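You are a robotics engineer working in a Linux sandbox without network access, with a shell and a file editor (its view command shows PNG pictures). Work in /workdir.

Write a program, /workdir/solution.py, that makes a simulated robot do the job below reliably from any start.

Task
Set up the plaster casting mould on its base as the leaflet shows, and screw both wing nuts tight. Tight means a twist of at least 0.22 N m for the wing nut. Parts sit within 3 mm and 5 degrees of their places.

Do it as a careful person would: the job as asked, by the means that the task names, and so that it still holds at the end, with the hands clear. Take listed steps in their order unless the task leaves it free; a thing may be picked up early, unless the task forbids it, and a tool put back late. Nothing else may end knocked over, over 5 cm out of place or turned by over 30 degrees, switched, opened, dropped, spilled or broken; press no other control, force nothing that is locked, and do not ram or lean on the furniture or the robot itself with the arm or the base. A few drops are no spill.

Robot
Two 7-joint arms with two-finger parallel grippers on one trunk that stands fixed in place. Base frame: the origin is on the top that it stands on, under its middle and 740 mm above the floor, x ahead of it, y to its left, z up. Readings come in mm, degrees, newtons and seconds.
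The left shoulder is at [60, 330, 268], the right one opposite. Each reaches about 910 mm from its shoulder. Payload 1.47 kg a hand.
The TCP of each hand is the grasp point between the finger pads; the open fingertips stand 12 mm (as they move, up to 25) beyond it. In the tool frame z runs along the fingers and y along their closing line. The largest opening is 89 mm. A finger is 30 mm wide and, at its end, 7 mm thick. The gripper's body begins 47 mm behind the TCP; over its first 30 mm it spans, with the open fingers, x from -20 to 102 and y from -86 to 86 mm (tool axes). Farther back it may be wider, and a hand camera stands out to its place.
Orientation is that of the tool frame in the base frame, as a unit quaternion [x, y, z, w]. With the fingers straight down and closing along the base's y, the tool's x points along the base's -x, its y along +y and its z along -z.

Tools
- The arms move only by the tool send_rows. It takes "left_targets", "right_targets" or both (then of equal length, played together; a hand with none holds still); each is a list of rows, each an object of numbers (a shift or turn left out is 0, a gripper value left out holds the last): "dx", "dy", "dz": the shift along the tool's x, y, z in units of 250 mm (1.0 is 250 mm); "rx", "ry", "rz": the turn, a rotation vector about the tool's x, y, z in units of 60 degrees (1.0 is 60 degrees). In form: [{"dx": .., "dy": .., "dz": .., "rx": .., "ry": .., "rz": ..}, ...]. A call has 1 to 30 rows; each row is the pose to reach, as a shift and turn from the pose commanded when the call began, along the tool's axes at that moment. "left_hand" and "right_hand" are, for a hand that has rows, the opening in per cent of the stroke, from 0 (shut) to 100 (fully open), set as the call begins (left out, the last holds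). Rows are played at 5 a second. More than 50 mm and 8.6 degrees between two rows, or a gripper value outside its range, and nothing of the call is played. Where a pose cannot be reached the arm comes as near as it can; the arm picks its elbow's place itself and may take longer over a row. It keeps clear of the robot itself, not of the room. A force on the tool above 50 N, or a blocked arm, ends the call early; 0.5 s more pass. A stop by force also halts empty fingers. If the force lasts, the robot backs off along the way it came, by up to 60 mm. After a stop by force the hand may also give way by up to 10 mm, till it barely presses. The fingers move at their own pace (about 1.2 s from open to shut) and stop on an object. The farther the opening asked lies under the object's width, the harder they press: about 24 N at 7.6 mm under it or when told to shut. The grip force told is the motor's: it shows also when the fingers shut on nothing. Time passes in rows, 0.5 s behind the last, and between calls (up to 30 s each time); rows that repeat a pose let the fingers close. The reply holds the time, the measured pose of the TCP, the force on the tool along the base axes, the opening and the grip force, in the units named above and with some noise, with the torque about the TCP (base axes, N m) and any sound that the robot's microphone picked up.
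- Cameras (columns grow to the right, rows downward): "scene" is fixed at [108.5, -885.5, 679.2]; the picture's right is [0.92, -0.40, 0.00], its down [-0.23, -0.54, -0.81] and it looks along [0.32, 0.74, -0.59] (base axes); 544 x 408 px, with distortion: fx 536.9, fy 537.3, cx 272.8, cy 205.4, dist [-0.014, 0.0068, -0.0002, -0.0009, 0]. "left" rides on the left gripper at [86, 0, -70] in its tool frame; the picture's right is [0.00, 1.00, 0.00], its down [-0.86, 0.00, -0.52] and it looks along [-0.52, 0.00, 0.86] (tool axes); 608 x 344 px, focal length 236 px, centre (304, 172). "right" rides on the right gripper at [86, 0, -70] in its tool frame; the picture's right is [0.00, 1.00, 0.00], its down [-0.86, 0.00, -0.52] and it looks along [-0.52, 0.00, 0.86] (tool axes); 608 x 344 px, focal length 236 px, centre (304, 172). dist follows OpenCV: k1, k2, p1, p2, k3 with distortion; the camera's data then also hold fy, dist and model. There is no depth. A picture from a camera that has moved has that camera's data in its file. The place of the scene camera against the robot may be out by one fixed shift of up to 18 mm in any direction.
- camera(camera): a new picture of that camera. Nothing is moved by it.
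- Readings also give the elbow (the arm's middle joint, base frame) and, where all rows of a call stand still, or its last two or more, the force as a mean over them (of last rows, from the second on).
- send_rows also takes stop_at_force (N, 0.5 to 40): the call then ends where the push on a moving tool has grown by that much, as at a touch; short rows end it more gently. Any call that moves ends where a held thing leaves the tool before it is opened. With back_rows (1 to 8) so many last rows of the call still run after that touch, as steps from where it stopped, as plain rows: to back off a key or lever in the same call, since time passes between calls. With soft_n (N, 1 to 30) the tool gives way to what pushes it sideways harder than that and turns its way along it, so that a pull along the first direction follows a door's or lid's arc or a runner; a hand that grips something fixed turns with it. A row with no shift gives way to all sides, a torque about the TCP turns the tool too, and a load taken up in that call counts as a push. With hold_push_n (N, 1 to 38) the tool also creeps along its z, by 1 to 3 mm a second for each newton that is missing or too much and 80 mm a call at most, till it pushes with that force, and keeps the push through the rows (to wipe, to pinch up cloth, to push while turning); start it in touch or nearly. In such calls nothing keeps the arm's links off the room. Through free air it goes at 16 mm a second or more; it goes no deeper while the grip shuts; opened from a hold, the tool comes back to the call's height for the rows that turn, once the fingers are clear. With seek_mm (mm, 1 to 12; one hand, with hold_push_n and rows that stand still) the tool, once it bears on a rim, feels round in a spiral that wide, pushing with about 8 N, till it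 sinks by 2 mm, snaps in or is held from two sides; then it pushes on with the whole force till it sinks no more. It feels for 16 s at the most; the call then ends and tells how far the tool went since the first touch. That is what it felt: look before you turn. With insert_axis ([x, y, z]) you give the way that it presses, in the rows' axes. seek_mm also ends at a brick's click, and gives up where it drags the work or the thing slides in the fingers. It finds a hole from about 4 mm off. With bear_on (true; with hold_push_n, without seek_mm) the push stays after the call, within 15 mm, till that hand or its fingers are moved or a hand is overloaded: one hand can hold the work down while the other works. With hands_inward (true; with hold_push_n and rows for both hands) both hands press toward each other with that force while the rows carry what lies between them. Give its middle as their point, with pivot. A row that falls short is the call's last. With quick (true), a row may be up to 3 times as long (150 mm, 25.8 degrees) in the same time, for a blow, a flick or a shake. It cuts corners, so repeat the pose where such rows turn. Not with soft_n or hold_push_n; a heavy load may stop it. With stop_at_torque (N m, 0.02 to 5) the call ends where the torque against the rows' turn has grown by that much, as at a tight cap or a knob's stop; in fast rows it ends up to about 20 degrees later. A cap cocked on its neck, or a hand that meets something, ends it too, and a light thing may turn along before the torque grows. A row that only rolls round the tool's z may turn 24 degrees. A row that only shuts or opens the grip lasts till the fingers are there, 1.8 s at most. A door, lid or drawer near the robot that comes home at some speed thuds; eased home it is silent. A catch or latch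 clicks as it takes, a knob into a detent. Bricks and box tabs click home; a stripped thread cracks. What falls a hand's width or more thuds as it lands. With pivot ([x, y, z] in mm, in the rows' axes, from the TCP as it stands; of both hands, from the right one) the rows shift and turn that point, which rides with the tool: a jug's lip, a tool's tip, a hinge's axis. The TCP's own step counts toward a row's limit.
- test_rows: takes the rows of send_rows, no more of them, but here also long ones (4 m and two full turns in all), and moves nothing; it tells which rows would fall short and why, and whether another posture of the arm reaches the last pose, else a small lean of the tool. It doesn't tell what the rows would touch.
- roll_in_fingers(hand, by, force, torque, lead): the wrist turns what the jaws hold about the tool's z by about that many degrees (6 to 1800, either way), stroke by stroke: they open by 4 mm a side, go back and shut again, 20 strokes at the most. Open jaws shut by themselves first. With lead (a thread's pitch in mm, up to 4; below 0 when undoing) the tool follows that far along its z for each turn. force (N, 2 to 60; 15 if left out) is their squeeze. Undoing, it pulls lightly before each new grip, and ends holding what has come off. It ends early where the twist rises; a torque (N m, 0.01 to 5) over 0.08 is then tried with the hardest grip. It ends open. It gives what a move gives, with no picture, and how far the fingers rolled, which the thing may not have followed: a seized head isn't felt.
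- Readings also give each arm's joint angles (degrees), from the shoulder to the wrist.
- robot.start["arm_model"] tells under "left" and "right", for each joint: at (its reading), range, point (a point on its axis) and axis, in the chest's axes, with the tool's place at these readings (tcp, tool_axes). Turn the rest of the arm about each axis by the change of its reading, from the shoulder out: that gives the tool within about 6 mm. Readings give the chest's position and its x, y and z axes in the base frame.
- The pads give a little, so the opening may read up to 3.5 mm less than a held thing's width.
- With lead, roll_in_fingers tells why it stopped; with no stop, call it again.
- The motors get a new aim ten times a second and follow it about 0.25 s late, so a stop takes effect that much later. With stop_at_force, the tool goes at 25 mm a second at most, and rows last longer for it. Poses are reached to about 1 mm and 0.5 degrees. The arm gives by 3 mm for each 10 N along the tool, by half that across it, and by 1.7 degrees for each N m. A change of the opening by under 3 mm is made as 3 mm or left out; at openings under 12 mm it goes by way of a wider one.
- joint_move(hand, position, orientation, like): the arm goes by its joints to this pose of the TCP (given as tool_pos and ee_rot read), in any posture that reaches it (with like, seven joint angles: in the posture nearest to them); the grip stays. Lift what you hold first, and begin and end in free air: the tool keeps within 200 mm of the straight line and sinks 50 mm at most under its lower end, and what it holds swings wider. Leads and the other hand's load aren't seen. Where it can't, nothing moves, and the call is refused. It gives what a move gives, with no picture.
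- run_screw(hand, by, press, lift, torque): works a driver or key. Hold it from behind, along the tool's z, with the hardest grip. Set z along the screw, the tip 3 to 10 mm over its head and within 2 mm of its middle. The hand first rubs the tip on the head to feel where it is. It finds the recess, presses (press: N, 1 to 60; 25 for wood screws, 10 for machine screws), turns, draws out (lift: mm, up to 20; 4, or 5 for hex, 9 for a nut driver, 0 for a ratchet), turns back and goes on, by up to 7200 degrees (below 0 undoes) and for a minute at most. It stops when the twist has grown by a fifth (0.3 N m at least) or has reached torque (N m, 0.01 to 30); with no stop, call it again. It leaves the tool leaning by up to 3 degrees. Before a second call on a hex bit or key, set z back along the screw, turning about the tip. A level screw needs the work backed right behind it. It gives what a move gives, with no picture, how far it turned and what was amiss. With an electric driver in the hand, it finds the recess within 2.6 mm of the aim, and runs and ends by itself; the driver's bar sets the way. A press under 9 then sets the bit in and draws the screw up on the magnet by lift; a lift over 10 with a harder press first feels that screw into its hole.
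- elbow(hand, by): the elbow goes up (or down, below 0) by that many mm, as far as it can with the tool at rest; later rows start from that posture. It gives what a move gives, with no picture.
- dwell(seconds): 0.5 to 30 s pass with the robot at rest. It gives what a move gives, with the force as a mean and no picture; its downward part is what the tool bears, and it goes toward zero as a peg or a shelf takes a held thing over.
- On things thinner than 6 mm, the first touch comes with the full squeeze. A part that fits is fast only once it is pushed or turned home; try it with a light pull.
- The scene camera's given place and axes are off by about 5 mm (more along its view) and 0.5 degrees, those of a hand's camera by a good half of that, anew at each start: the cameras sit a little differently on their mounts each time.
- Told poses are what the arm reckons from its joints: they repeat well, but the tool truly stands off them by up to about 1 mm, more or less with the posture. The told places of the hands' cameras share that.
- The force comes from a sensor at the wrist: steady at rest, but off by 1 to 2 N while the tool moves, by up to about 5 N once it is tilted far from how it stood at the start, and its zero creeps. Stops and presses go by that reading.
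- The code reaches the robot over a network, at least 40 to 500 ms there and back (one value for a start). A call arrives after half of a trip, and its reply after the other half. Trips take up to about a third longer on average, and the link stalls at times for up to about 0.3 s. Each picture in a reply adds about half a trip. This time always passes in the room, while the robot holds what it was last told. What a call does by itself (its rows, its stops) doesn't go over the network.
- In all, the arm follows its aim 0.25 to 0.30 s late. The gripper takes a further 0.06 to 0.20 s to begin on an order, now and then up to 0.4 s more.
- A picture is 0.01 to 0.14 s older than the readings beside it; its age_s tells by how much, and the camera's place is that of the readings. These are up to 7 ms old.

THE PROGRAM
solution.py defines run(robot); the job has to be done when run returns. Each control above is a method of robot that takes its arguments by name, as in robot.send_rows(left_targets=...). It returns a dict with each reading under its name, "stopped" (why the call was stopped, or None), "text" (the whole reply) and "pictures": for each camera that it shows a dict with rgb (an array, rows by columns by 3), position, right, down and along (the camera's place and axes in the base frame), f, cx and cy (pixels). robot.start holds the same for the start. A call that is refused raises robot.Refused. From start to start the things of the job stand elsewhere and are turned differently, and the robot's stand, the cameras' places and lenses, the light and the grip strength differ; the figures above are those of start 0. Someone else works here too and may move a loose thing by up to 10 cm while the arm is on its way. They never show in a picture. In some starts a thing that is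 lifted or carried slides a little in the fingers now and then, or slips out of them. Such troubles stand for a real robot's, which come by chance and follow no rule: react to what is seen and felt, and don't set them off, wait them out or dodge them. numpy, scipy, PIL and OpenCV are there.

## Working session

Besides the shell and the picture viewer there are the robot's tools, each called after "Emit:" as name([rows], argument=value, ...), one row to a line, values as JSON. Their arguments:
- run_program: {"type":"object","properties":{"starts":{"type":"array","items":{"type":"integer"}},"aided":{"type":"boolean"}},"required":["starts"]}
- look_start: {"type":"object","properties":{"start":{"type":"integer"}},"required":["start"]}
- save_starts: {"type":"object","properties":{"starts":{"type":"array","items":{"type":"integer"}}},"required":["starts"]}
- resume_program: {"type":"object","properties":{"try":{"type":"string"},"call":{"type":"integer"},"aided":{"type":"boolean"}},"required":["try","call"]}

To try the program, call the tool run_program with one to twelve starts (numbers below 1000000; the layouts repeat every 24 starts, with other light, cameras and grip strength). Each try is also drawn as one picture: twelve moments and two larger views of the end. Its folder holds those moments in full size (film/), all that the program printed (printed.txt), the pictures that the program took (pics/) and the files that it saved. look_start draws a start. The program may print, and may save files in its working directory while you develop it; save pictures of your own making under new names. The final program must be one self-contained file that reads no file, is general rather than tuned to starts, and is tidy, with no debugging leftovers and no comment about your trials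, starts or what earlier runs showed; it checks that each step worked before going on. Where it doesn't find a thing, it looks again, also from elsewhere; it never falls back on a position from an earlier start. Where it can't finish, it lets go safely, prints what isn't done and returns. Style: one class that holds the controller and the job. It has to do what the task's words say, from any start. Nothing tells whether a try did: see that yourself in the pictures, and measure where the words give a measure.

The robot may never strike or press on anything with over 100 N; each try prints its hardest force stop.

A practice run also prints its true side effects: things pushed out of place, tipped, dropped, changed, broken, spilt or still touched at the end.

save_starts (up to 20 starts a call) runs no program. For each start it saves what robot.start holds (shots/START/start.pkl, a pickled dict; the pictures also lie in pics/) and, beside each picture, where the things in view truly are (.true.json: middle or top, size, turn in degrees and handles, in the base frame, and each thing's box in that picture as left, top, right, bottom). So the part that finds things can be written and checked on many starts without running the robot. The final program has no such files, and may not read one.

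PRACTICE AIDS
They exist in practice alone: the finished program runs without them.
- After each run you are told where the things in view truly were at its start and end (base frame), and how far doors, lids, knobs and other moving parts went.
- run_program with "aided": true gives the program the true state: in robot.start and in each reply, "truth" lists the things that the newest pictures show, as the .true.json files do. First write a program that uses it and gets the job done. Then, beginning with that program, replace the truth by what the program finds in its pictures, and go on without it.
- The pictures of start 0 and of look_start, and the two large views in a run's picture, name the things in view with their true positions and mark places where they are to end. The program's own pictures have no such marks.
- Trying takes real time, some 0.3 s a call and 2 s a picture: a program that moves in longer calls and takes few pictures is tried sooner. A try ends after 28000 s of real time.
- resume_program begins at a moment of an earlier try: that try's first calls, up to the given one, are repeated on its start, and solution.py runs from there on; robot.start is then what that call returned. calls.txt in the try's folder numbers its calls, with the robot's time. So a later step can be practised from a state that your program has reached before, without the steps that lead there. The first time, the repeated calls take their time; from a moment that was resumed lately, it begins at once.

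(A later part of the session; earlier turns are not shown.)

```bash
cd /workdir && ls && wc -l src/*.py && cat src/vis.py
```

```text
base2.npy
build.py
data
ex1.py
ex2.py
ex3.py
ex4.py
exh.py
lg.py
lib0.py
mk.py
mont.py
mountL2.npy
overview.py
pics
pv.py
rect.py
rp.py
runs
shots
solution.py
src
src_ctx3
start0
t1.py
t10.py
t11.py
t12.py
t13.py
t14.py
t15.py
t16.py
t17.py
t18.py
t19.py
t2.py
t20.py
t21.py
t22.py
t23.py
t24.py
t25.py
t26.py
t3.py
t4.py
t5.py
t6.py
t7.py
t8.py
t9.py
tv.py
v
   61 src/arm.py
   28 src/dev.py
  565 src/job.py
   27 src/main.py
    8 src/main_survey.py
  535 src/vis.py
   28 src/x_reach.py
 1252 total
"""Sets up the plaster casting mould as its leaflet shows and screws both wing nuts tight.

Lengths are in mm, angles in degrees, poses are 4 x 4 matrices in the base frame.
"""
from collections import Counter
from functools import lru_cache, partial
from types import SimpleNamespace as Record

import cv2
import numpy as np
from scipy.spatial import ConvexHull
from scipy.spatial.transform import Rotation

X, Y, Z = np.eye(3)


# ---------------------------------------------------------------- poses

def shift(x=0.0, y=0.0, z=0.0):
    pose = np.eye(4)
    pose[:3, 3] = x, y, z
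    return pose


def turn(axis, degrees):
    pose = np.eye(4)
    pose[:3, :3] = cv2.Rodrigues(np.radians(degrees) * np.asarray(axis, float))[0]
    return pose


def nudge(step):
    """The pose for a shift (first three numbers) and a rotation vector (last three)."""
    return shift(*step[:3]) @ turn(step[3:], 1.0)


def step_of(pose):
    return np.r_[pose[:3, 3], Rotation.from_matrix(pose[:3, :3]).as_rotvec(degrees=True)]


def inverse(pose):
    return np.linalg.inv(pose)


def carry(pose, points):
    return np.asarray(points, float) @ pose[:3, :3].T + pose[:3, 3]


def heading(pose):
    return np.degrees(np.arctan2(pose[1, 0], pose[0, 0]))


def wrap(degrees, period=360.0):
    return (degrees + period / 2) % period - period / 2


def length(vectors):
    return np.linalg.norm(vectors, axis=-1)


def unit(vectors):
    return vectors / (length(vectors)[..., None] + 1e-12)


# ---------------------------------------------------------------- shapes, as unions of convex solids

def box(x, y, z):
    return np.array([[a, b, c] for a in x for b in y for c in z], float)


def plate(outline, thickness):
    return np.array([[x, side * thickness / 2, z] for x, z in outline for side in (-1, 1)], float)


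def post(x, radius, z, sides=16):
    angles = np.arange(sides) * 2 * np.pi / sides
    return np.array([[x + radius * np.cos(a), radius * np.sin(a), c] for a in angles for c in z])


def bevelled(x0, x1, z0, z1, bevel, thickness):
    """A plate with its two corners at z1 cut off."""
    below = z1 - bevel * np.sign(z1 - z0)
    return plate([(x0, z0), (x1, z0), (x1, below), (x1 - bevel, z1), (x0 + bevel, z1), (x0, below)], thickness)


def make_shape(solids, spacing=3.0):
    """The faces of each solid, points spread along all edges, and points well inside."""
    faces, points, along, core = [], [], [], []
    for corners in solids:
        hull, first = ConvexHull(corners), len(points)
        faces.append(np.unique(hull.equations.round(5), axis=0))
        for i, neighbours in enumerate(hull.neighbors):
            for k, j in enumerate(neighbours):
                if i < j and hull.equations[i, :3] @ hull.equations[j, :3] < 0.999:
                    a, b = corners[np.delete(hull.simplices[i], k)]
                    count = max(1, round(min(length(b - a) / spacing, 2.5 * length(b - a) ** 0.5)))
                    points += [a + (b - a) * (n + 0.5) / count for n in range(count)]
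                    along += [unit(b - a)] * count
        core += [(point + corners.mean(0)) / 2 for point in points[first::3]]
    corners = np.vstack(solids)
    middle = (corners.min(0) + corners.max(0)) / 2
    return Record(faces=faces, corners=corners, points=np.array(points), along=np.array(along), core=np.array(core),
                  middle=middle, radius=length(corners - middle).max())


def cast(shape, eye, targets):
    """Where the rays from eye to the targets first meet the shape (1 is at the target), and its normal there."""
    rays = targets - eye
    first, normal = np.full(len(rays), np.inf), np.zeros((len(rays), 3))
    for faces in shape.faces:
        slope = rays @ faces[:, :3].T + 1e-12
        reach = -(faces[:, :3] @ eye + faces[:, 3]) / slope
        entering = np.where(slope < 0, reach, -np.inf)
        enter = entering.max(1)
        hit = (enter < np.where(slope > 0, reach, np.inf).min(1)) & (enter > 0) & (enter < first)
        first[hit] = enter[hit]
        normal[hit] = faces[entering[hit].argmax(1), :3]
    return first, normal


def depth_in(shape, points):
    """How deep each point lies in the shape; below zero outside it."""
    return np.max([-(points @ faces[:, :3].T + faces[:, 3]).max(1) for faces in shape.faces], axis=0)


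def clearance(shape, pose, others, most=25.0, by="points"):
    """The least room between the shape and the others, up to most; by "core" it tells how deeply they overlap."""
    for other, place in others:
        relative = inverse(pose) @ place
        if length(carry(relative, other.middle) - shape.middle) < shape.radius + other.radius + most:
            for solid, points in ((shape, carry(relative, getattr(other, by))),
                                  (other, carry(inverse(relative), getattr(shape, by)))):
                near = ((points > solid.corners.min(0) - most) & (points < solid.corners.max(0) + most)).all(1)
                if near.any():
                    most = min(most, -depth_in(solid, points[near]).max())
                if most < -2:
                    return most
    return most


def visible_edges(shape, eye, up, margin):
    """Edge points seen from eye: the way out across each, whether it is on the outline or a top face, and its weight."""
    seen = (1 - cast(shape, eye, shape.points)[0]) * length(shape.points - eye) < 0.3
    points, spread = shape.points[seen], np.cross(shape.along[seen], unit(shape.points[seen] - eye))
    offsets = np.array([-margin, -0.1, 0.1, margin])[:, None, None]
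    reach, normal = cast(shape, eye, (points + offsets * unit(spread)).reshape(-1, 3))
    reach, normal = np.minimum(reach.reshape(4, -1), 9.0), normal.reshape(4, -1, 3)
    hit, step = reach < 9, abs(np.diff(reach, axis=0)) * length(points - eye) > 3
    outline = (hit[1] != hit[2]) & (hit[0] == hit[1]) & (hit[2] == hit[3])
    alike = (normal[:-1] * normal[1:]).sum(2)
    crease = hit.all(0) & ((alike[1] < 0.8) | step[1]) & (alike[0] > 0.9) & (alike[2] > 0.9)
    level = np.where(hit[1:3], normal[1:3] @ up, -2)
    across = unit(spread) * np.where(level[0] >= level[1], 1, -1)[:, None]
    return [values[outline | crease] for values in (points, across, outline, level.max(0) > 0.8, length(spread))]


# ---------------------------------------------------------------- the parts; each has its origin under its middle

BASE_TOP, GROOVE_FLOOR, STUD_TOP = 18.0, 13.0, 88.0
STUD_X, GROOVE_Y, NOTCH_X = 113.0, 58.2, 70.5
FRAME_TOP, CLAMP_TOP, HUB_HEIGHT, RACK_FLOOR = 62.0, 72.0, 10.0, 6.0
WING = [(7.5, 1.0), (18.0, 12.5), (18.0, 18.0), (14.3, 20.0), (6.5, 10.0)]

BASE = make_shape([box((-135, 135), (-85, 85), (0, 16.5)), bevelled(-85, 85, 13, BASE_TOP, 1.5, 193)[:, [1, 0, 2]],
                   bevelled(-135, -96, 13, BASE_TOP, 1.5, 170), bevelled(96, 135, 13, BASE_TOP, 1.5, 170)], 4.0)
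SEAMS = np.array([(x, y, BASE_TOP - 0.7) for x in (-95.3, 95.3) for y in range(-80, 81, 4) if abs(abs(y) - 29) < 21 or abs(y) > 66])
STUDS = make_shape([post(side * STUD_X, 4.0, (BASE_TOP, STUD_TOP), 6) for side in (-1, 1)])
MOULD, SQUEEZED_MOULD = (make_shape([box((-65, 65), (-half, half), (0, 19))], 2.0) for half in (24, 23.25))
LONG_BOARD = make_shape([box((-95, 95), (-4.5, 4.5), (0, 27))] + [
    bevelled(a, b, 26, 49, 2, 9) for a, b in ((-95, -75.7), (-65.3, 65.3), (75.7, 95))], 1.5)
END_BOARD = make_shape([box((-80, 80), (-4.5, 4.5), (22, 44))] + [
    bevelled(a, b, 23, 0, 2, 9) for a, b in ((-80, -63.4), (-53, -5.2), (5.2, 53), (63.4, 80))], 1.5)
CLAMP = make_shape([box((-14, 14), (-12, 12), (0, 45)), box((-14, 46), (-12, 12), (44, 54))], 1.5)
NUT = make_shape([post(0, 8.0, (0, HUB_HEIGHT))] + [
    plate([(side * r, h) for r, h in WING], 3.5) for side in (-1, 1)], 1.0)
RACK = make_shape([box((-62, 62), (5.5 * side, 20 * side), (0, 22)) for side in (-1, 1)], 8.0)
LEAFLET = make_shape([plate([(-5, 0), (190, 0), (145, 265)], 430)], 10.0)

# Colour ranges against the bench's green: log(red / green), log(blue / green), blue plus half of red, brightness.
ANY = (-9.0, 9.0)
VARNISH = ((0.16, 0.68), ANY, (0.14, 0.36), (0.35, 1.5))
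COLOURS = {
    "bench": [((-0.12, 0.09), (-0.20, 0.11), ANY, (0.15, 1.9))],
    "wood": [((0.12, 0.38), (-0.50, 0.09), ANY, (0.30, 3.0))],
    "pink": [((0.27, 0.75), (0.07, 0.45), (0.32, 9.0), (0.45, 3.0))],
    "blue": [((-0.90, -0.10), (0.22, 0.90), ANY, (0.25, 3.0))],
    "varnish": [VARNISH],
    "brown": [VARNISH, ((0.33, 0.95), (-0.60, 0.10), ANY, (0.10, 0.90))],
    "yellow": [((0.12, 0.60), (-4.0, -0.50), ANY, (0.40, 3.0))],
    "steel": [((-0.05, 0.22), (0.09, 0.42), ANY, (0.25, 3.0))],
    "white": [((0.02, 0.22), (0.03, 0.35), ANY, (1.00, 3.0))],
}


# ---------------------------------------------------------------- the hand, in the tool's axes

FULL_GAP = 89.0


def fingertip(gap):
    """How far the fingertips stand beyond the TCP; their linkage swings them out as they close."""
    return np.sqrt(55.0 ** 2 - (gap / 2 - 9) ** 2) - 30.0


def finger_solids(gap, grow=0.0):
    tip, inner, solids = fingertip(gap), gap / 2, []
    width = (-16 - grow, 16 + grow)
    for side in (-1, 1):
        solids += [box(width, side * np.array([inner - grow, inner + 7 + grow]), (tip - 45, tip + grow)),
                   box(width, side * np.array([inner, inner + 13 + grow]), (tip - 45, tip - 10 + grow)),
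                   np.vstack([box(width, side * np.array([inner + 1, inner + 19 + grow]), (tip - 38 + grow,)),
                              box(width, side * np.array([inner + 4, 55 + 0.36 * gap + grow]), (tip - 66, tip - 85))])]
    return solids


@lru_cache
def hand_shape(gap):
    body = [box((-38, 38), (-56, 56), (-130, -45)), box((-62, 102), (-24, 24), (-130, -66)),
            box((-55, 55), (-55, 55), (-280, -130))]
    return make_shape(finger_solids(gap) + body, 5.0)


# ---------------------------------------------------------------- pictures

MAP_CELL, GAMMA = 2.0, 2.2
RESTING = (10, 10, 0.1, 0.05, 0.05, 10)


def chroma(rgb):
    logs = np.log(cv2.GaussianBlur(rgb, (0, 0), 0.7) + 4.0)
    return logs[..., 0] - logs[..., 1], logs[..., 2] - logs[..., 1]


def bench_colour(pictures):
    """The commonest greenish colour, which all other colours are judged against."""
    rgb = np.vstack([picture["rgb"] for picture in pictures]).astype(np.float32)
    red, blue = chroma(rgb)
    chosen = (red < 0.1) & (blue < -0.08) & (red + blue < -0.16) & (rgb[..., 1] > 60)
    for spread in (0.1, 0.06, 0.04):
        chosen = (np.hypot(red - np.median(red[chosen]), blue - np.median(blue[chosen])) < spread) & (rgb[..., 1] > 60)
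    return np.median(red[chosen]), np.median(blue[chosen])


def told_pose(picture):
    pose = shift(*picture["position"])
    pose[:3, :3] = Rotation.from_matrix(np.transpose([picture[axis] for axis in ("right", "down", "along")])).as_matrix()
    return pose


def make_view(picture, bench, camera, misfit, gap):
    """camera is the camera's told pose on the tool, misfit its true pose against the told one."""
    told = told_pose(picture)
    tool = told @ inverse(camera)
    rgb = picture["rgb"].astype(np.float32)
    matrix = np.array([[picture["f"], 0, picture["cx"]], [0, picture.get("fy", picture["f"]), picture["cy"]], [0, 0, 1]])
    if "dist" in picture:
        rgb = cv2.undistort(rgb, matrix, np.asarray(picture["dist"], float))
    red, blue = np.subtract(chroma(rgb), np.float32(bench)[:, None, None])
    fingers = finger_solids(gap, 1.0)
    light = cv2.GaussianBlur(rgb ** GAMMA, (0, 0), 0.6)
    view = Record(light=light, rgb=light ** (1 / GAMMA), told=told, pose=told @ misfit, tool=tool, maps={},
                  focal=matrix[[0, 1], [0, 1]], centre=matrix[:2, 2] - 0.5, clear=np.ones_like(red),
                  tones=(red, blue, blue + red / 2, rgb.max(2) / 118), blockers=[(make_shape(fingers, 50.0), tool)])
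    for corners in fingers:
        cv2.fillConvexPoly(view.clear, cv2.convexHull(project(view, carry(tool, corners)).astype(np.int32)), 0.0)
    return view


def colour_map(view, colour):
    """How well each pixel fits the colour, from 0 to 1."""
    if colour not in view.maps:
        inside = [[np.minimum(tone - low, high - tone) / soft
                   for tone, (low, high), soft in zip(view.tones, ranges, (0.08, 0.08, 0.06, 0.1))]
                  for ranges in COLOURS[colour]]
        view.maps[colour] = np.clip(np.min(inside, axis=1).max(0) + 0.5, 0, 1).astype(np.float32)
    return view.maps[colour]


def project(view, points):
    local = (points - view.pose[:3, 3]) @ view.pose[:3, :3]
    return local[..., :2] / np.maximum(local[..., 2:], 1.0) * view.focal + view.centre


def on_level(view, pixels, height):
    """Where the pixels' rays meet the level plane at that height."""
    rays = np.c_[(pixels - view.centre) / view.focal, np.ones(len(pixels))] @ view.pose[:3, :3].T
    return view.pose[:3, 3] + rays * ((height - view.pose[2, 3]) / np.minimum(rays[:, 2], -0.05))[:, None]


def in_picture(view, pixels, border=2):
    return ((pixels > border) & (pixels < np.array(view.rgb.shape[1::-1]) - 1 - border)).all(-1)


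def unblocked(view, points, blockers=()):
    free = in_picture(view, project(view, points))
    for shape, pose in [*view.blockers, *blockers]:
        eye, targets = carry(inverse(pose), view.pose[:3, 3]), carry(inverse(pose), points)
        near = free & (length(np.cross(unit(targets - eye), shape.middle - eye)) < shape.radius)
        if near.any():
            free[near] = cast(shape, eye, targets[near])[0] > 0.998
    return free


def sample(image, pixels):
    pixels = pixels.astype(np.float32)
    return cv2.remap(image, pixels[..., 0], pixels[..., 1], cv2.INTER_LINEAR, borderMode=cv2.BORDER_REPLICATE)


def edges_in_view(view, shape, pose, blockers=()):
    """The shape's edges that nothing hides from the view; those that run in a rare direction weigh more."""
    eye = carry(inverse(pose), view.pose[:3, 3])
    margin = np.clip(2.0 * length(shape.middle - eye) / view.focal[0], 0.5, 1.6)
    points, across, *more = visible_edges(shape, eye, pose[2, :3], margin)
    sides = carry(pose, np.vstack([points - margin * across, points + margin * across]))
    free = unblocked(view, sides, blockers).reshape(2, -1).all(0)
    points, across, outline, top, weight = (values[free] for values in (points, across, *more))
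    weight = weight / (((across @ across.T) ** 2) @ weight + 3) ** P['bal']
    return points, across, outline, top, weight * len(weight) / (weight.sum() + 1e-9)


def colour_fit(inner, outer, outline, top):
    """How well the colours on both sides suit an edge; steep faces mirror their surroundings, so they tell less."""
    return np.where(top, (P['top'] + (1-P['top']) * inner) * np.where(outline, 1 - P['outer'] * outer, 1), P['steep']+(P['s1']-P['steep'])*inner)


P = dict(top=0.2,steep=0.8,s1=0.8, outer=0.4, con=0.12, band=0.3,px=1.5,bal=0.6)


def match(view, colour, edges, poses, band):
    """For each pose, how well the picture shows these edges to within band, from 0 to 1."""
    points, across, outline, top, weight = edges
    sides = [project(view, (points + offset * across) @ poses[:, :3, :3].transpose(0, 2, 1) + poses[:, None, :3, 3])
             for offset in (-band, band)]
    inner, outer = (sample(view.rgb, side) for side in sides)
    contrast = np.clip(length(inner - outer) / (P['con'] * length(inner + outer) + 4), 0, 1)
    inner, outer = (sample(colour_map(view, colour), side) for side in sides)
    good = colour_fit(inner, outer, outline, top) * np.maximum(contrast, inner - outer)
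    return np.where(in_picture(view, sides[0], 0), good, 0.3) @ weight / len(weight)


def edge_offsets(view, colour, pixels, normals, outline, top, reach):
    """How many pixels along its normal each edge truly lies, and how sure that is. With no outline they are dark seams."""
    steps = np.arange(-reach - 2.0, reach + 2.01, 0.5)
    line = pixels[:, None] + steps[:, None] * normals[:, None]
    tangent = normals[:, None, ::-1] * (0.8, -0.8)
    light, likely = (sum(sample(image, line + k * tangent) for k in (-1, 0, 1)) / 3
                     for image in (view.light, colour_map(view, colour)))
    inner, outer, both = likely[:, :-8], likely[:, 8:], np.array([light ** (1 / GAMMA), light])
    if outline is None:
        slope, fits = length(both[:, :, :-6] + both[:, :, 6:]) - 2 * length(both[:, :, 3:-3]), inner * outer
    else:
        slope, fits = length(both[:, :, 4:-2] - both[:, :, 2:-4]), colour_fit(inner, outer, outline[:, None], top[:, None])
    before, peak, after = slope[..., :-2], slope[..., 1:-1], slope[..., 2:]
    merit = (peak[1] >= before[1]) & (peak[1] > after[1]) & (peak[0] > 2.0)
    merit = merit * fits * peak[0] / (abs(peak[0]) + 10) * np.exp(-0.7 * (steps[4:-4] / reach) ** 2)
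    best = np.arange(len(pixels)), merit.argmax(1)
    curve = np.minimum((before - 2 * peak + after)[1][best], -1e-6)
    return steps[4:-4][best[1]] + np.clip(0.25 * (before - after)[1][best] / curve, -0.5, 0.5), merit[best]


def edge_equations(view, colour, edges, pose, reach):
    """Pixel errors of the edges, their weights, and how a nudge of the part or of the camera changes them."""
    points, across, outline, top, weight = edges
    if len(points) < 5:
        return np.zeros(0), np.zeros(0), np.zeros(0), np.zeros((0, 6)), np.zeros((0, 6))
    local = carry(inverse(view.pose) @ pose, points)
    plane = across @ (view.pose[:3, :3].T @ pose[:3, :3]).T
    normals = unit(plane[:, :2])
    errors, sure = edge_offsets(view, colour, project(view, carry(pose, points)), normals, outline, top, reach)
    by_point = np.c_[normals, -(normals * local[:, :2]).sum(1) / local[:, 2]] * view.focal[0] / local[:, 2:]
    in_part = by_point @ view.pose[:3, :3].T @ pose[:3, :3]
    by_part = np.c_[in_part, np.radians(np.cross(points, in_part))]
    by_camera = -np.c_[by_point, np.radians(np.cross(local, by_point))]
    sure = sure / (1 + (errors / (0.35 * reach)) ** 2) ** 2
    return errors, weight * sure, weight * np.sqrt(sure), by_part, by_camera


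def all_equations(views, kind, pose, blockers, reach):
    equations = []
    for view in views:
        equations.append(edge_equations(view, kind.colour, edges_in_view(view, kind.shape, pose, blockers), pose, reach))
        if kind.shape is BASE:
            seams = SEAMS[unblocked(view, carry(pose, SEAMS), blockers)]
            across = unit(np.cross(Y, seams - carry(inverse(pose), view.pose[:3, 3])))
            equations.append(edge_equations(view, kind.colour, (seams, across, None, None, 1.0), pose, reach))
    return map(np.concatenate, zip(*equations))


def refine(views, kind, pose, frame, spread, blockers=(), reaches=(3, 3, 2, 1.5, 1.5)):
    """Fits the pose to the pictures' edges; spread tells how far it may well shift along and turn about the frame's axes.

    Also tells how sharply the pictures then show the edges in their places, from 0 to 1."""
    relative = inverse(pose) @ frame
    axes, total = relative[:3, :3], np.zeros(6)
    freedom = np.block([[axes, np.radians(np.cross(relative[:3, 3], axes.T).T)], [0 * axes, axes]]) * spread
    for reach in reaches:
        errors, weights, sharp, by_part, _ = all_equations(views, kind, pose, blockers, reach)
        slopes = by_part @ freedom
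        step = np.linalg.solve(slopes.T @ (slopes * weights[:, None]) + np.eye(6), slopes.T @ (errors * weights) - total)
        total += step
        pose = pose @ nudge(freedom @ step)
    return pose, sharp.sum() / (len(sharp) + 10)


def calibrate(views, kind, pose, blockers):
    """How one camera truly sits against its told pose, from its views of a thing on the bench; also that thing's pose."""
    likely = np.array([10, 10, 10, 3, 3, 3, 0.3, 0.3, 0.3])
    total, misfit = np.zeros(9), np.eye(4)
    for reach in (6, 4, 3, 2, 2, 1.5, 1.5):
        errors, weights, _, by_part, by_camera = all_equations(views, kind, pose, blockers, reach)
        slopes = np.c_[by_part[:, [0, 1, 5]], by_camera] * likely
        step = np.linalg.solve(slopes.T @ (slopes * weights[:, None]) + np.eye(9), slopes.T @ (errors * weights) - total)
        total += step
        pose, misfit = pose @ nudge(np.insert((step * likely)[:3], 2, [0, 0, 0])), misfit @ nudge((step * likely)[3:])
        for view in views:
            view.pose = view.told @ misfit
    return misfit, pose


def grid(*ranges):
    return np.stack(np.meshgrid(*ranges, indexing="ij"), -1).reshape(-1, len(ranges))


def plan_map(views, colour, height, corner, size):
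    """How well the views agree on the colour over a level plane, in cells of MAP_CELL from the corner on."""
    total, count = np.zeros(size[::-1], np.float32), np.zeros(size[::-1], np.float32)
    for view in views:
        lens = np.array([[view.focal[0], 0, view.centre[0], 0], [0, view.focal[1], view.centre[1], 0], [0, 0, 1, 0]])
        cells = np.array([[MAP_CELL, 0, corner[0]], [0, MAP_CELL, corner[1]], [0, 0, height], [0, 0, 1]])
        seen, likely = (cv2.warpPerspective(image, lens @ inverse(view.pose) @ cells, tuple(size),
                                            flags=cv2.INTER_LINEAR | cv2.WARP_INVERSE_MAP)
                        for image in (view.clear, view.clear * colour_map(view, colour)))
        total, count = total + likely, count + seen
    return total / (count + 0.05)


def template_cells(radius):
    """The places in the plan of a square template's cells."""
    half = int(radius / MAP_CELL)
    return grid(*[np.arange(-half, half + 1.0) * MAP_CELL] * 2)[:, ::-1].reshape(2 * half + 1, -1, 2)


def best_fits(plan, template, yaws, area, most, apart):
    """The level poses in the area at which the template fits best; plan(corner, size) gives the map."""
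    half = len(template) // 2
    size = (np.subtract(area[1], area[0]) / MAP_CELL).astype(int) + 2 * half + 1
    likely = plan(np.array(area[0]) - half * MAP_CELL, size)
    score, best_yaw = np.full(size[::-1] - 2 * half, -1.0), np.zeros(size[::-1] - 2 * half)
    for yaw in yaws:
        turned = cv2.warpAffine(np.float32(template), cv2.getRotationMatrix2D((half, half), -yaw, 1), template.shape)
        fit = cv2.matchTemplate(likely, turned, cv2.TM_CCORR)
        best_yaw[fit > score], score = yaw, np.maximum(fit, score)
    poses = []
    while len(poses) < most and score.max() > 0.15:
        row, column = np.unravel_index(score.argmax(), score.shape)
        poses.append(shift(*np.add(area[0], (column * MAP_CELL, row * MAP_CELL))) @ turn(Z, best_yaw[row, column]))
        cv2.circle(score, (int(column), int(row)), int(apart / MAP_CELL), -1.0, -1)
    return poses


def propose(views, kind, rest, area, most):
    """The likeliest poses of a part that lies in the area as rest does, anywhere and turned any way."""
    rest = shift(*-carry(rest, kind.shape.middle)[:2]) @ rest
    corners = carry(rest, kind.shape.corners)
    cells = template_cells(length(corners[:, :2]).max() + 12)
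    heights = np.linspace(corners[:, 2].min() + 1, corners[:, 2].max() - 1.7, 5)
    cuts = [depth_in(kind.shape, carry(inverse(rest), np.insert(cells.reshape(-1, 2), 2, height, 1))) for height in heights]
    best = np.argmax([(cut > -0.3).sum() * (100 + height) for cut, height in zip(cuts, heights)])
    cut = cuts[best].reshape(len(cells), -1)
    inside, around = cut > -0.3, (cut < -1.5) & (cut > -9)
    symmetric = depth_in(kind.shape, carry(inverse(rest) @ turn(Z, 180), corners)).min() > -1
    yaws = np.linspace(0, 360, 2 * int(np.clip(0.65 * len(cells), 15, 60)), endpoint=False)
    places = best_fits(partial(plan_map, views, kind.top_colour, heights[best]), inside / inside.sum() - around / around.sum(),
                       yaws[:len(yaws) // 2] if symmetric else yaws, area, most, 20)
    return [place @ turn(Z, flip) @ rest for place in places for flip in ((0,) if symmetric else (0, 180))]


def find_leaflets(views):
    """The leaflets lean back from a straight foot, white against the bench, at the far side of the work."""
    def plan(corner, size):
        return plan_map(views, "white", 0, corner, size) - plan_map(views, "bench", 0, corner, size)
    x, y = template_cells(214).transpose(2, 0, 1)
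    strip = (abs(x) < 13) & (abs(y) < 210)
    return best_fits(plan, strip * (np.sign(x) + 0.5) / strip.sum() / 2, range(-20, 21, 2), ((380, -560), (680, 640)), 2, 400)


def judge(views, kind, poses, blockers=()):
    """How well the views bear out that the part is there, from 0 to 1, for poses that lie near the first."""
    scores, weights = [np.zeros(len(poses))], [2.0]
    for view in views:
        edges = edges_in_view(view, kind.shape, poses[0], blockers)
        if len(edges[0]) >= 10:
            band = P['px'] * length(carry(poses[0], edges[0]) - view.pose[:3, 3]).mean() / view.focal[0]
            scores.append(match(view, kind.colour, edges, np.asarray(poses), band))
            weights.append(min(len(edges[0]), 60) / band)
    return np.average(scores, 0, weights)


def locate(views, kind, pose, frame, ranges, spread, blockers=(), starts=3):
    """The sharpest fit, begun from the likeliest of the nudges that the six ranges span in the frame's axes."""
    steps = grid(*ranges)
    nudges = np.tile(np.eye(4), (len(steps), 1, 1))
    nudges[:, :3, 3], nudges[:, :3, :3] = steps[:, :3], Rotation.from_rotvec(steps[:, 3:], degrees=True).as_matrix()
    poses = frame @ nudges @ inverse(frame) @ pose
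    scores, fits = judge(views, kind, [pose, *poses], blockers)[1:] - 0.002 * length(steps), []
    while len(fits) < starts and scores.max() > -1:
        best = scores.argmax()
        fit, sharp = refine(views, kind, poses[best], frame, spread, blockers)
        fits.append((fit, sharp - 0.004 * length(step_of(inverse(frame) @ fit @ inverse(pose) @ frame))))
        scores[length(steps - steps[best]) < 3] = -1
    return max(fits, key=lambda fit: fit[1])


def span(most, step):
    return np.arange(-most, most + step / 2, step)


def level_frame(kind, pose):
    return shift(*carry(pose, kind.shape.middle)) @ turn(Z, heading(pose))


def locate_resting(views, kind, pose, blockers):
    """The pose near the given one that fits the views best, for a part that rests on something level."""
    ranges = span(12, 1), span(3, 1), [0], [0], [0], span(3, 1) * 60 / kind.shape.radius
    return locate(views, kind, pose, level_frame(kind, pose), ranges, RESTING, blockers)[0]


def locate_held(view, kind, pose, width):
    """The pose of a part between the fingers; it is taken to have slid only where the picture clearly says so."""
    kind = Record(colour=kind.colour, shape=SQUEEZED_MOULD if kind.shape is MOULD else kind.shape)
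    pads = view.tool @ shift(z=fingertip(width) - 8)
    pose, sharp = locate([view], kind, pose, pads, (span(2, 0.5), span(1.5, 0.3), [0], [0], [0], span(1, 0.5)),
                         (2, 1, 0.3, 0.05, 0.2, 0.5), starts=1)
    slid, sharper = locate([view], kind, pose, pads, (span(12, 0.8), [0], np.arange(-2, 13, 2), [0], span(18, 2), [0]),
                           (10, 1, 10, 0.05, 10, 0.5), starts=5)
    return slid if sharper > sharp + 0.03 else pose
```

```bash
cd /workdir && cat src/arm.py && cat src/dev.py src/main.py build.py
```

```text
# ---------------------------------------------------------------- the arms

HANDS = ("left", "right")
DOWN = turn(Y, 180)
POSTURE_SEEDS = ((0, 0, 70), (40, 0, 70), (-40, 0, 70), (0, 100, 40), (0, -100, 40))


def make_arm(start, hand):
    model = start["arm_model"][hand]
    chest, tool = shift(*start["chest position"]), shift(*model["tcp"])
    chest[:3, :3], tool[:3, :3] = np.transpose(start["chest axes"]), np.transpose(model["tool_axes"])
    return Record(points=carry(chest, model["point"]), axes=unit(np.array(model["axis"]) @ chest[:3, :3].T),
                  at=np.array(model["at"]), limits=np.array(model["range"]), tool=chest @ tool)


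def chain(arm, angles):
    """For each row of joint angles: a point on each joint's axis, the axes, and the tool's pose."""
    pose, points, axes = np.tile(np.eye(4), (len(angles), 1, 1)), [], []
    for point, axis, change in zip(arm.points, arm.axes, (angles - arm.at).T):
        points.append(pose[:, :3, :3] @ point + pose[:, :3, 3])
        axes.append(pose[:, :3, :3] @ axis)
        pose[:, :3, :3] = pose[:, :3, :3] @ Rotation.from_rotvec(np.outer(np.radians(change), axis)).as_matrix()
        pose[:, :3, 3] = points[-1] - pose[:, :3, :3] @ point
    return np.stack(points, 1), np.stack(axes, 1), pose @ arm.tool


def solve_joints(arm, tools, angles):
    """Joint angles for the tool poses, with the third joint kept as it is, and how strained each posture is."""
    for _ in range(22):
        points, axes, reached = chain(arm, angles)
        twist = Rotation.from_matrix(tools[:, :3, :3] @ reached[:, :3, :3].transpose(0, 2, 1)).as_rotvec()
        miss = np.c_[(tools - reached)[:, :3, 3] / 300, twist]
        slopes = np.concatenate([np.cross(axes, reached[:, None, :3, 3] - points) / 300, axes], 2)
        slopes[:, 2] = 0
        step = (slopes @ np.linalg.solve(slopes.transpose(0, 2, 1) @ slopes + 0.002 * np.eye(6), miss[..., None]))[..., 0]
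        angles = angles + np.degrees(step) * 0.5 / np.maximum(abs(step).max(1, keepdims=True), 0.5)
    angles = wrap(angles + [0, 0, 0, -90, 0, 0, 0]) + [0, 0, 0, 90, 0, 0, 0]
    spare = np.c_[angles - arm.limits[:, 0], arm.limits[:, 1] - angles, (angles[:, 3] - 40) / 2, abs(angles[:, 5]) - 6]
    strain = (np.clip(1 - spare / 14, 0, None) ** 2).sum(1) * 5 + abs(angles[:, 2]) / 20 + abs(angles[:, 4]) / 200
    return angles, np.where((length(miss) < 0.01) & (spare.min(1) > 2.5), strain, np.inf)


def postures(arm, *stages):
    """The easiest posture for each list of tool poses, of which each stage is reached from the one before."""
    stages = [np.repeat(tools, len(POSTURE_SEEDS), 0) for tools in stages]
    wrists = stages[0][:, :3, 3] - 220 * stages[0][:, :3, 2] - arm.points[0]
    angles = np.tile([0.0, 0, 0, 110, 0, 0, 0], (len(wrists), 1))
    angles[:, [2, 4, 5]] = np.tile(POSTURE_SEEDS, (len(wrists) // len(POSTURE_SEEDS), 1))
    angles[:, 0] = np.degrees(np.arctan2(wrists[:, 1], wrists[:, 0])) * np.sign(arm.axes[0, 2]) - 0.7 * angles[:, 2]
    _, axes, reached = chain(arm, angles)
    sine = (np.cross(reached[:, :3, 1], stages[0][:, :3, 1]) * axes[:, 6]).sum(1)
    angles[:, 6] = np.degrees(np.arctan2(sine, (reached[:, :3, 1] * stages[0][:, :3, 1]).sum(1)))
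    total = 0.0
    for number, tools in enumerate(stages):
        solved, strain = solve_joints(arm, tools, angles)
        total = total + strain + np.where((number > 0) & (abs(solved - angles).max(1) > 60), np.inf, 0)
        angles = solved
    best = total.reshape(-1, len(POSTURE_SEEDS)).argmin(1) + np.arange(0, len(total), len(POSTURE_SEEDS))
    return angles[best], total[best]


# ================= development hooks
import pickle as _pk, time as _time, sys as _sys
np.set_printoptions(precision=2, suppress=True, linewidth=200)
class Tap:
    """records every call and reply"""
    def __init__(s, robot):
        s.r = robot; s.start = robot.start; s.Refused = robot.Refused; s.f = open('log.pkl', 'wb'); s.n = 0; s.truth = robot.start.get('truth')
        s.dump(('start', {}, robot.start))
    def dump(s, rec):
        name, kw, rep = rec
        if isinstance(rep, dict) and rep.get('pictures'):
            rep = dict(rep, pictures={c: dict(p, rgb=cv2.imencode('.png', p['rgb'])[1]) for c, p in rep['pictures'].items()})
        _pk.dump((name, kw, rep), s.f); s.f.flush()
    def __getattr__(s, name):
        def call(**kw):
            try: rep = getattr(s.r, name)(**kw)
            except s.Refused as e:
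                print('   REFUSED', name, e); s.dump((name, kw, str(e))); raise
            if name != 'test_rows': s.n += 1
            s.dump((name, kw, rep))
            if name == 'camera': s.truth = rep.get('truth')
            odd = [l for l in rep['text'].split('\n') if not l.startswith(('left_', 'right_', 'chest', 't:', 'left joints', 'right joints'))
                   and 'changed by as much' not in l and 'grew by the amount' not in l] if name != 'camera' else []
            if odd: print('   #%d t=%s' % (s.n, rep.get('t')), name, [o[:230] for o in odd])
            return rep
        return call
def _ps(T): return np.r_[T[:3,3],heading(T)].round(1)
class Dev(MouldSetter):
    def note(s, what, *a):
        n='#%d'%s.robot.n
        if what=='find':
            part,poses,scores=a
            o=np.argsort(scores)[::-1][:3]
            print(n,'find',part.kind.name,'; '.join('%s %.2f'%(_ps(poses[i]),scores[i]) for i in o[:1]),np.array(scores)[o[1:]])
        elif what=='held':
            load,view,fits=a
            print(n,'held',' | '.join('%s q%.2f'%(step_of(inverse(view.tool)@p@inverse(load.held))[[0,1,2,4]].round(1),q) for p,q in fits))
        elif what=='follow': print(n,'   follow',_ps(a[0].pose),'%.2f'%a[1])
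        elif what=='peck': print(n,'peck',a[1],'short %.1f'%a[2],s.reading[a[0].hand+'_wrist_force'])
        elif what=='confirm': print(n,'CONFIRM',a[0].kind.name,step_of(inverse(a[1])@a[0].pose).round(1),'q%.2f'%a[2],'t',s.reading['t'])
        else: print(n,what,_ps(s.tool(a[0])),s.reading[a[0]+'_wrist_force'],s.reading[a[0]+'_wrist_torque'],s.gap(a[0]))
    def take(s,way):
        print('TAKE',way.part.kind.name,way.hand,'grip',step_of(way.grip.pose@DOWN).round(),'gap',way.gap,'cost %.1f'%way.cost)
        MouldSetter.take(s,way)
def run(robot):
    t0=_time.time()
    job = Dev(Tap(robot))
    out=_sys.stdout; _sys.stdout=open('log.txt','w',buffering=1)
    try: job.do_job()
    except Exception:
        import traceback; traceback.print_exc(file=_sys.stdout); print('CRASH',file=out)
    _sys.stdout=out
    print('END t',job.reading['t'],'real',round(_time.time()-t0),'cpu',round(_time.process_time()),'setbacks',open('log.txt').read().count('Setback'))
import sys
parts=['vis','arm','job']+sys.argv[1:]
open('solution.py','w').write(''.join(open(f'src/{p}.py').read() for p in parts))
```

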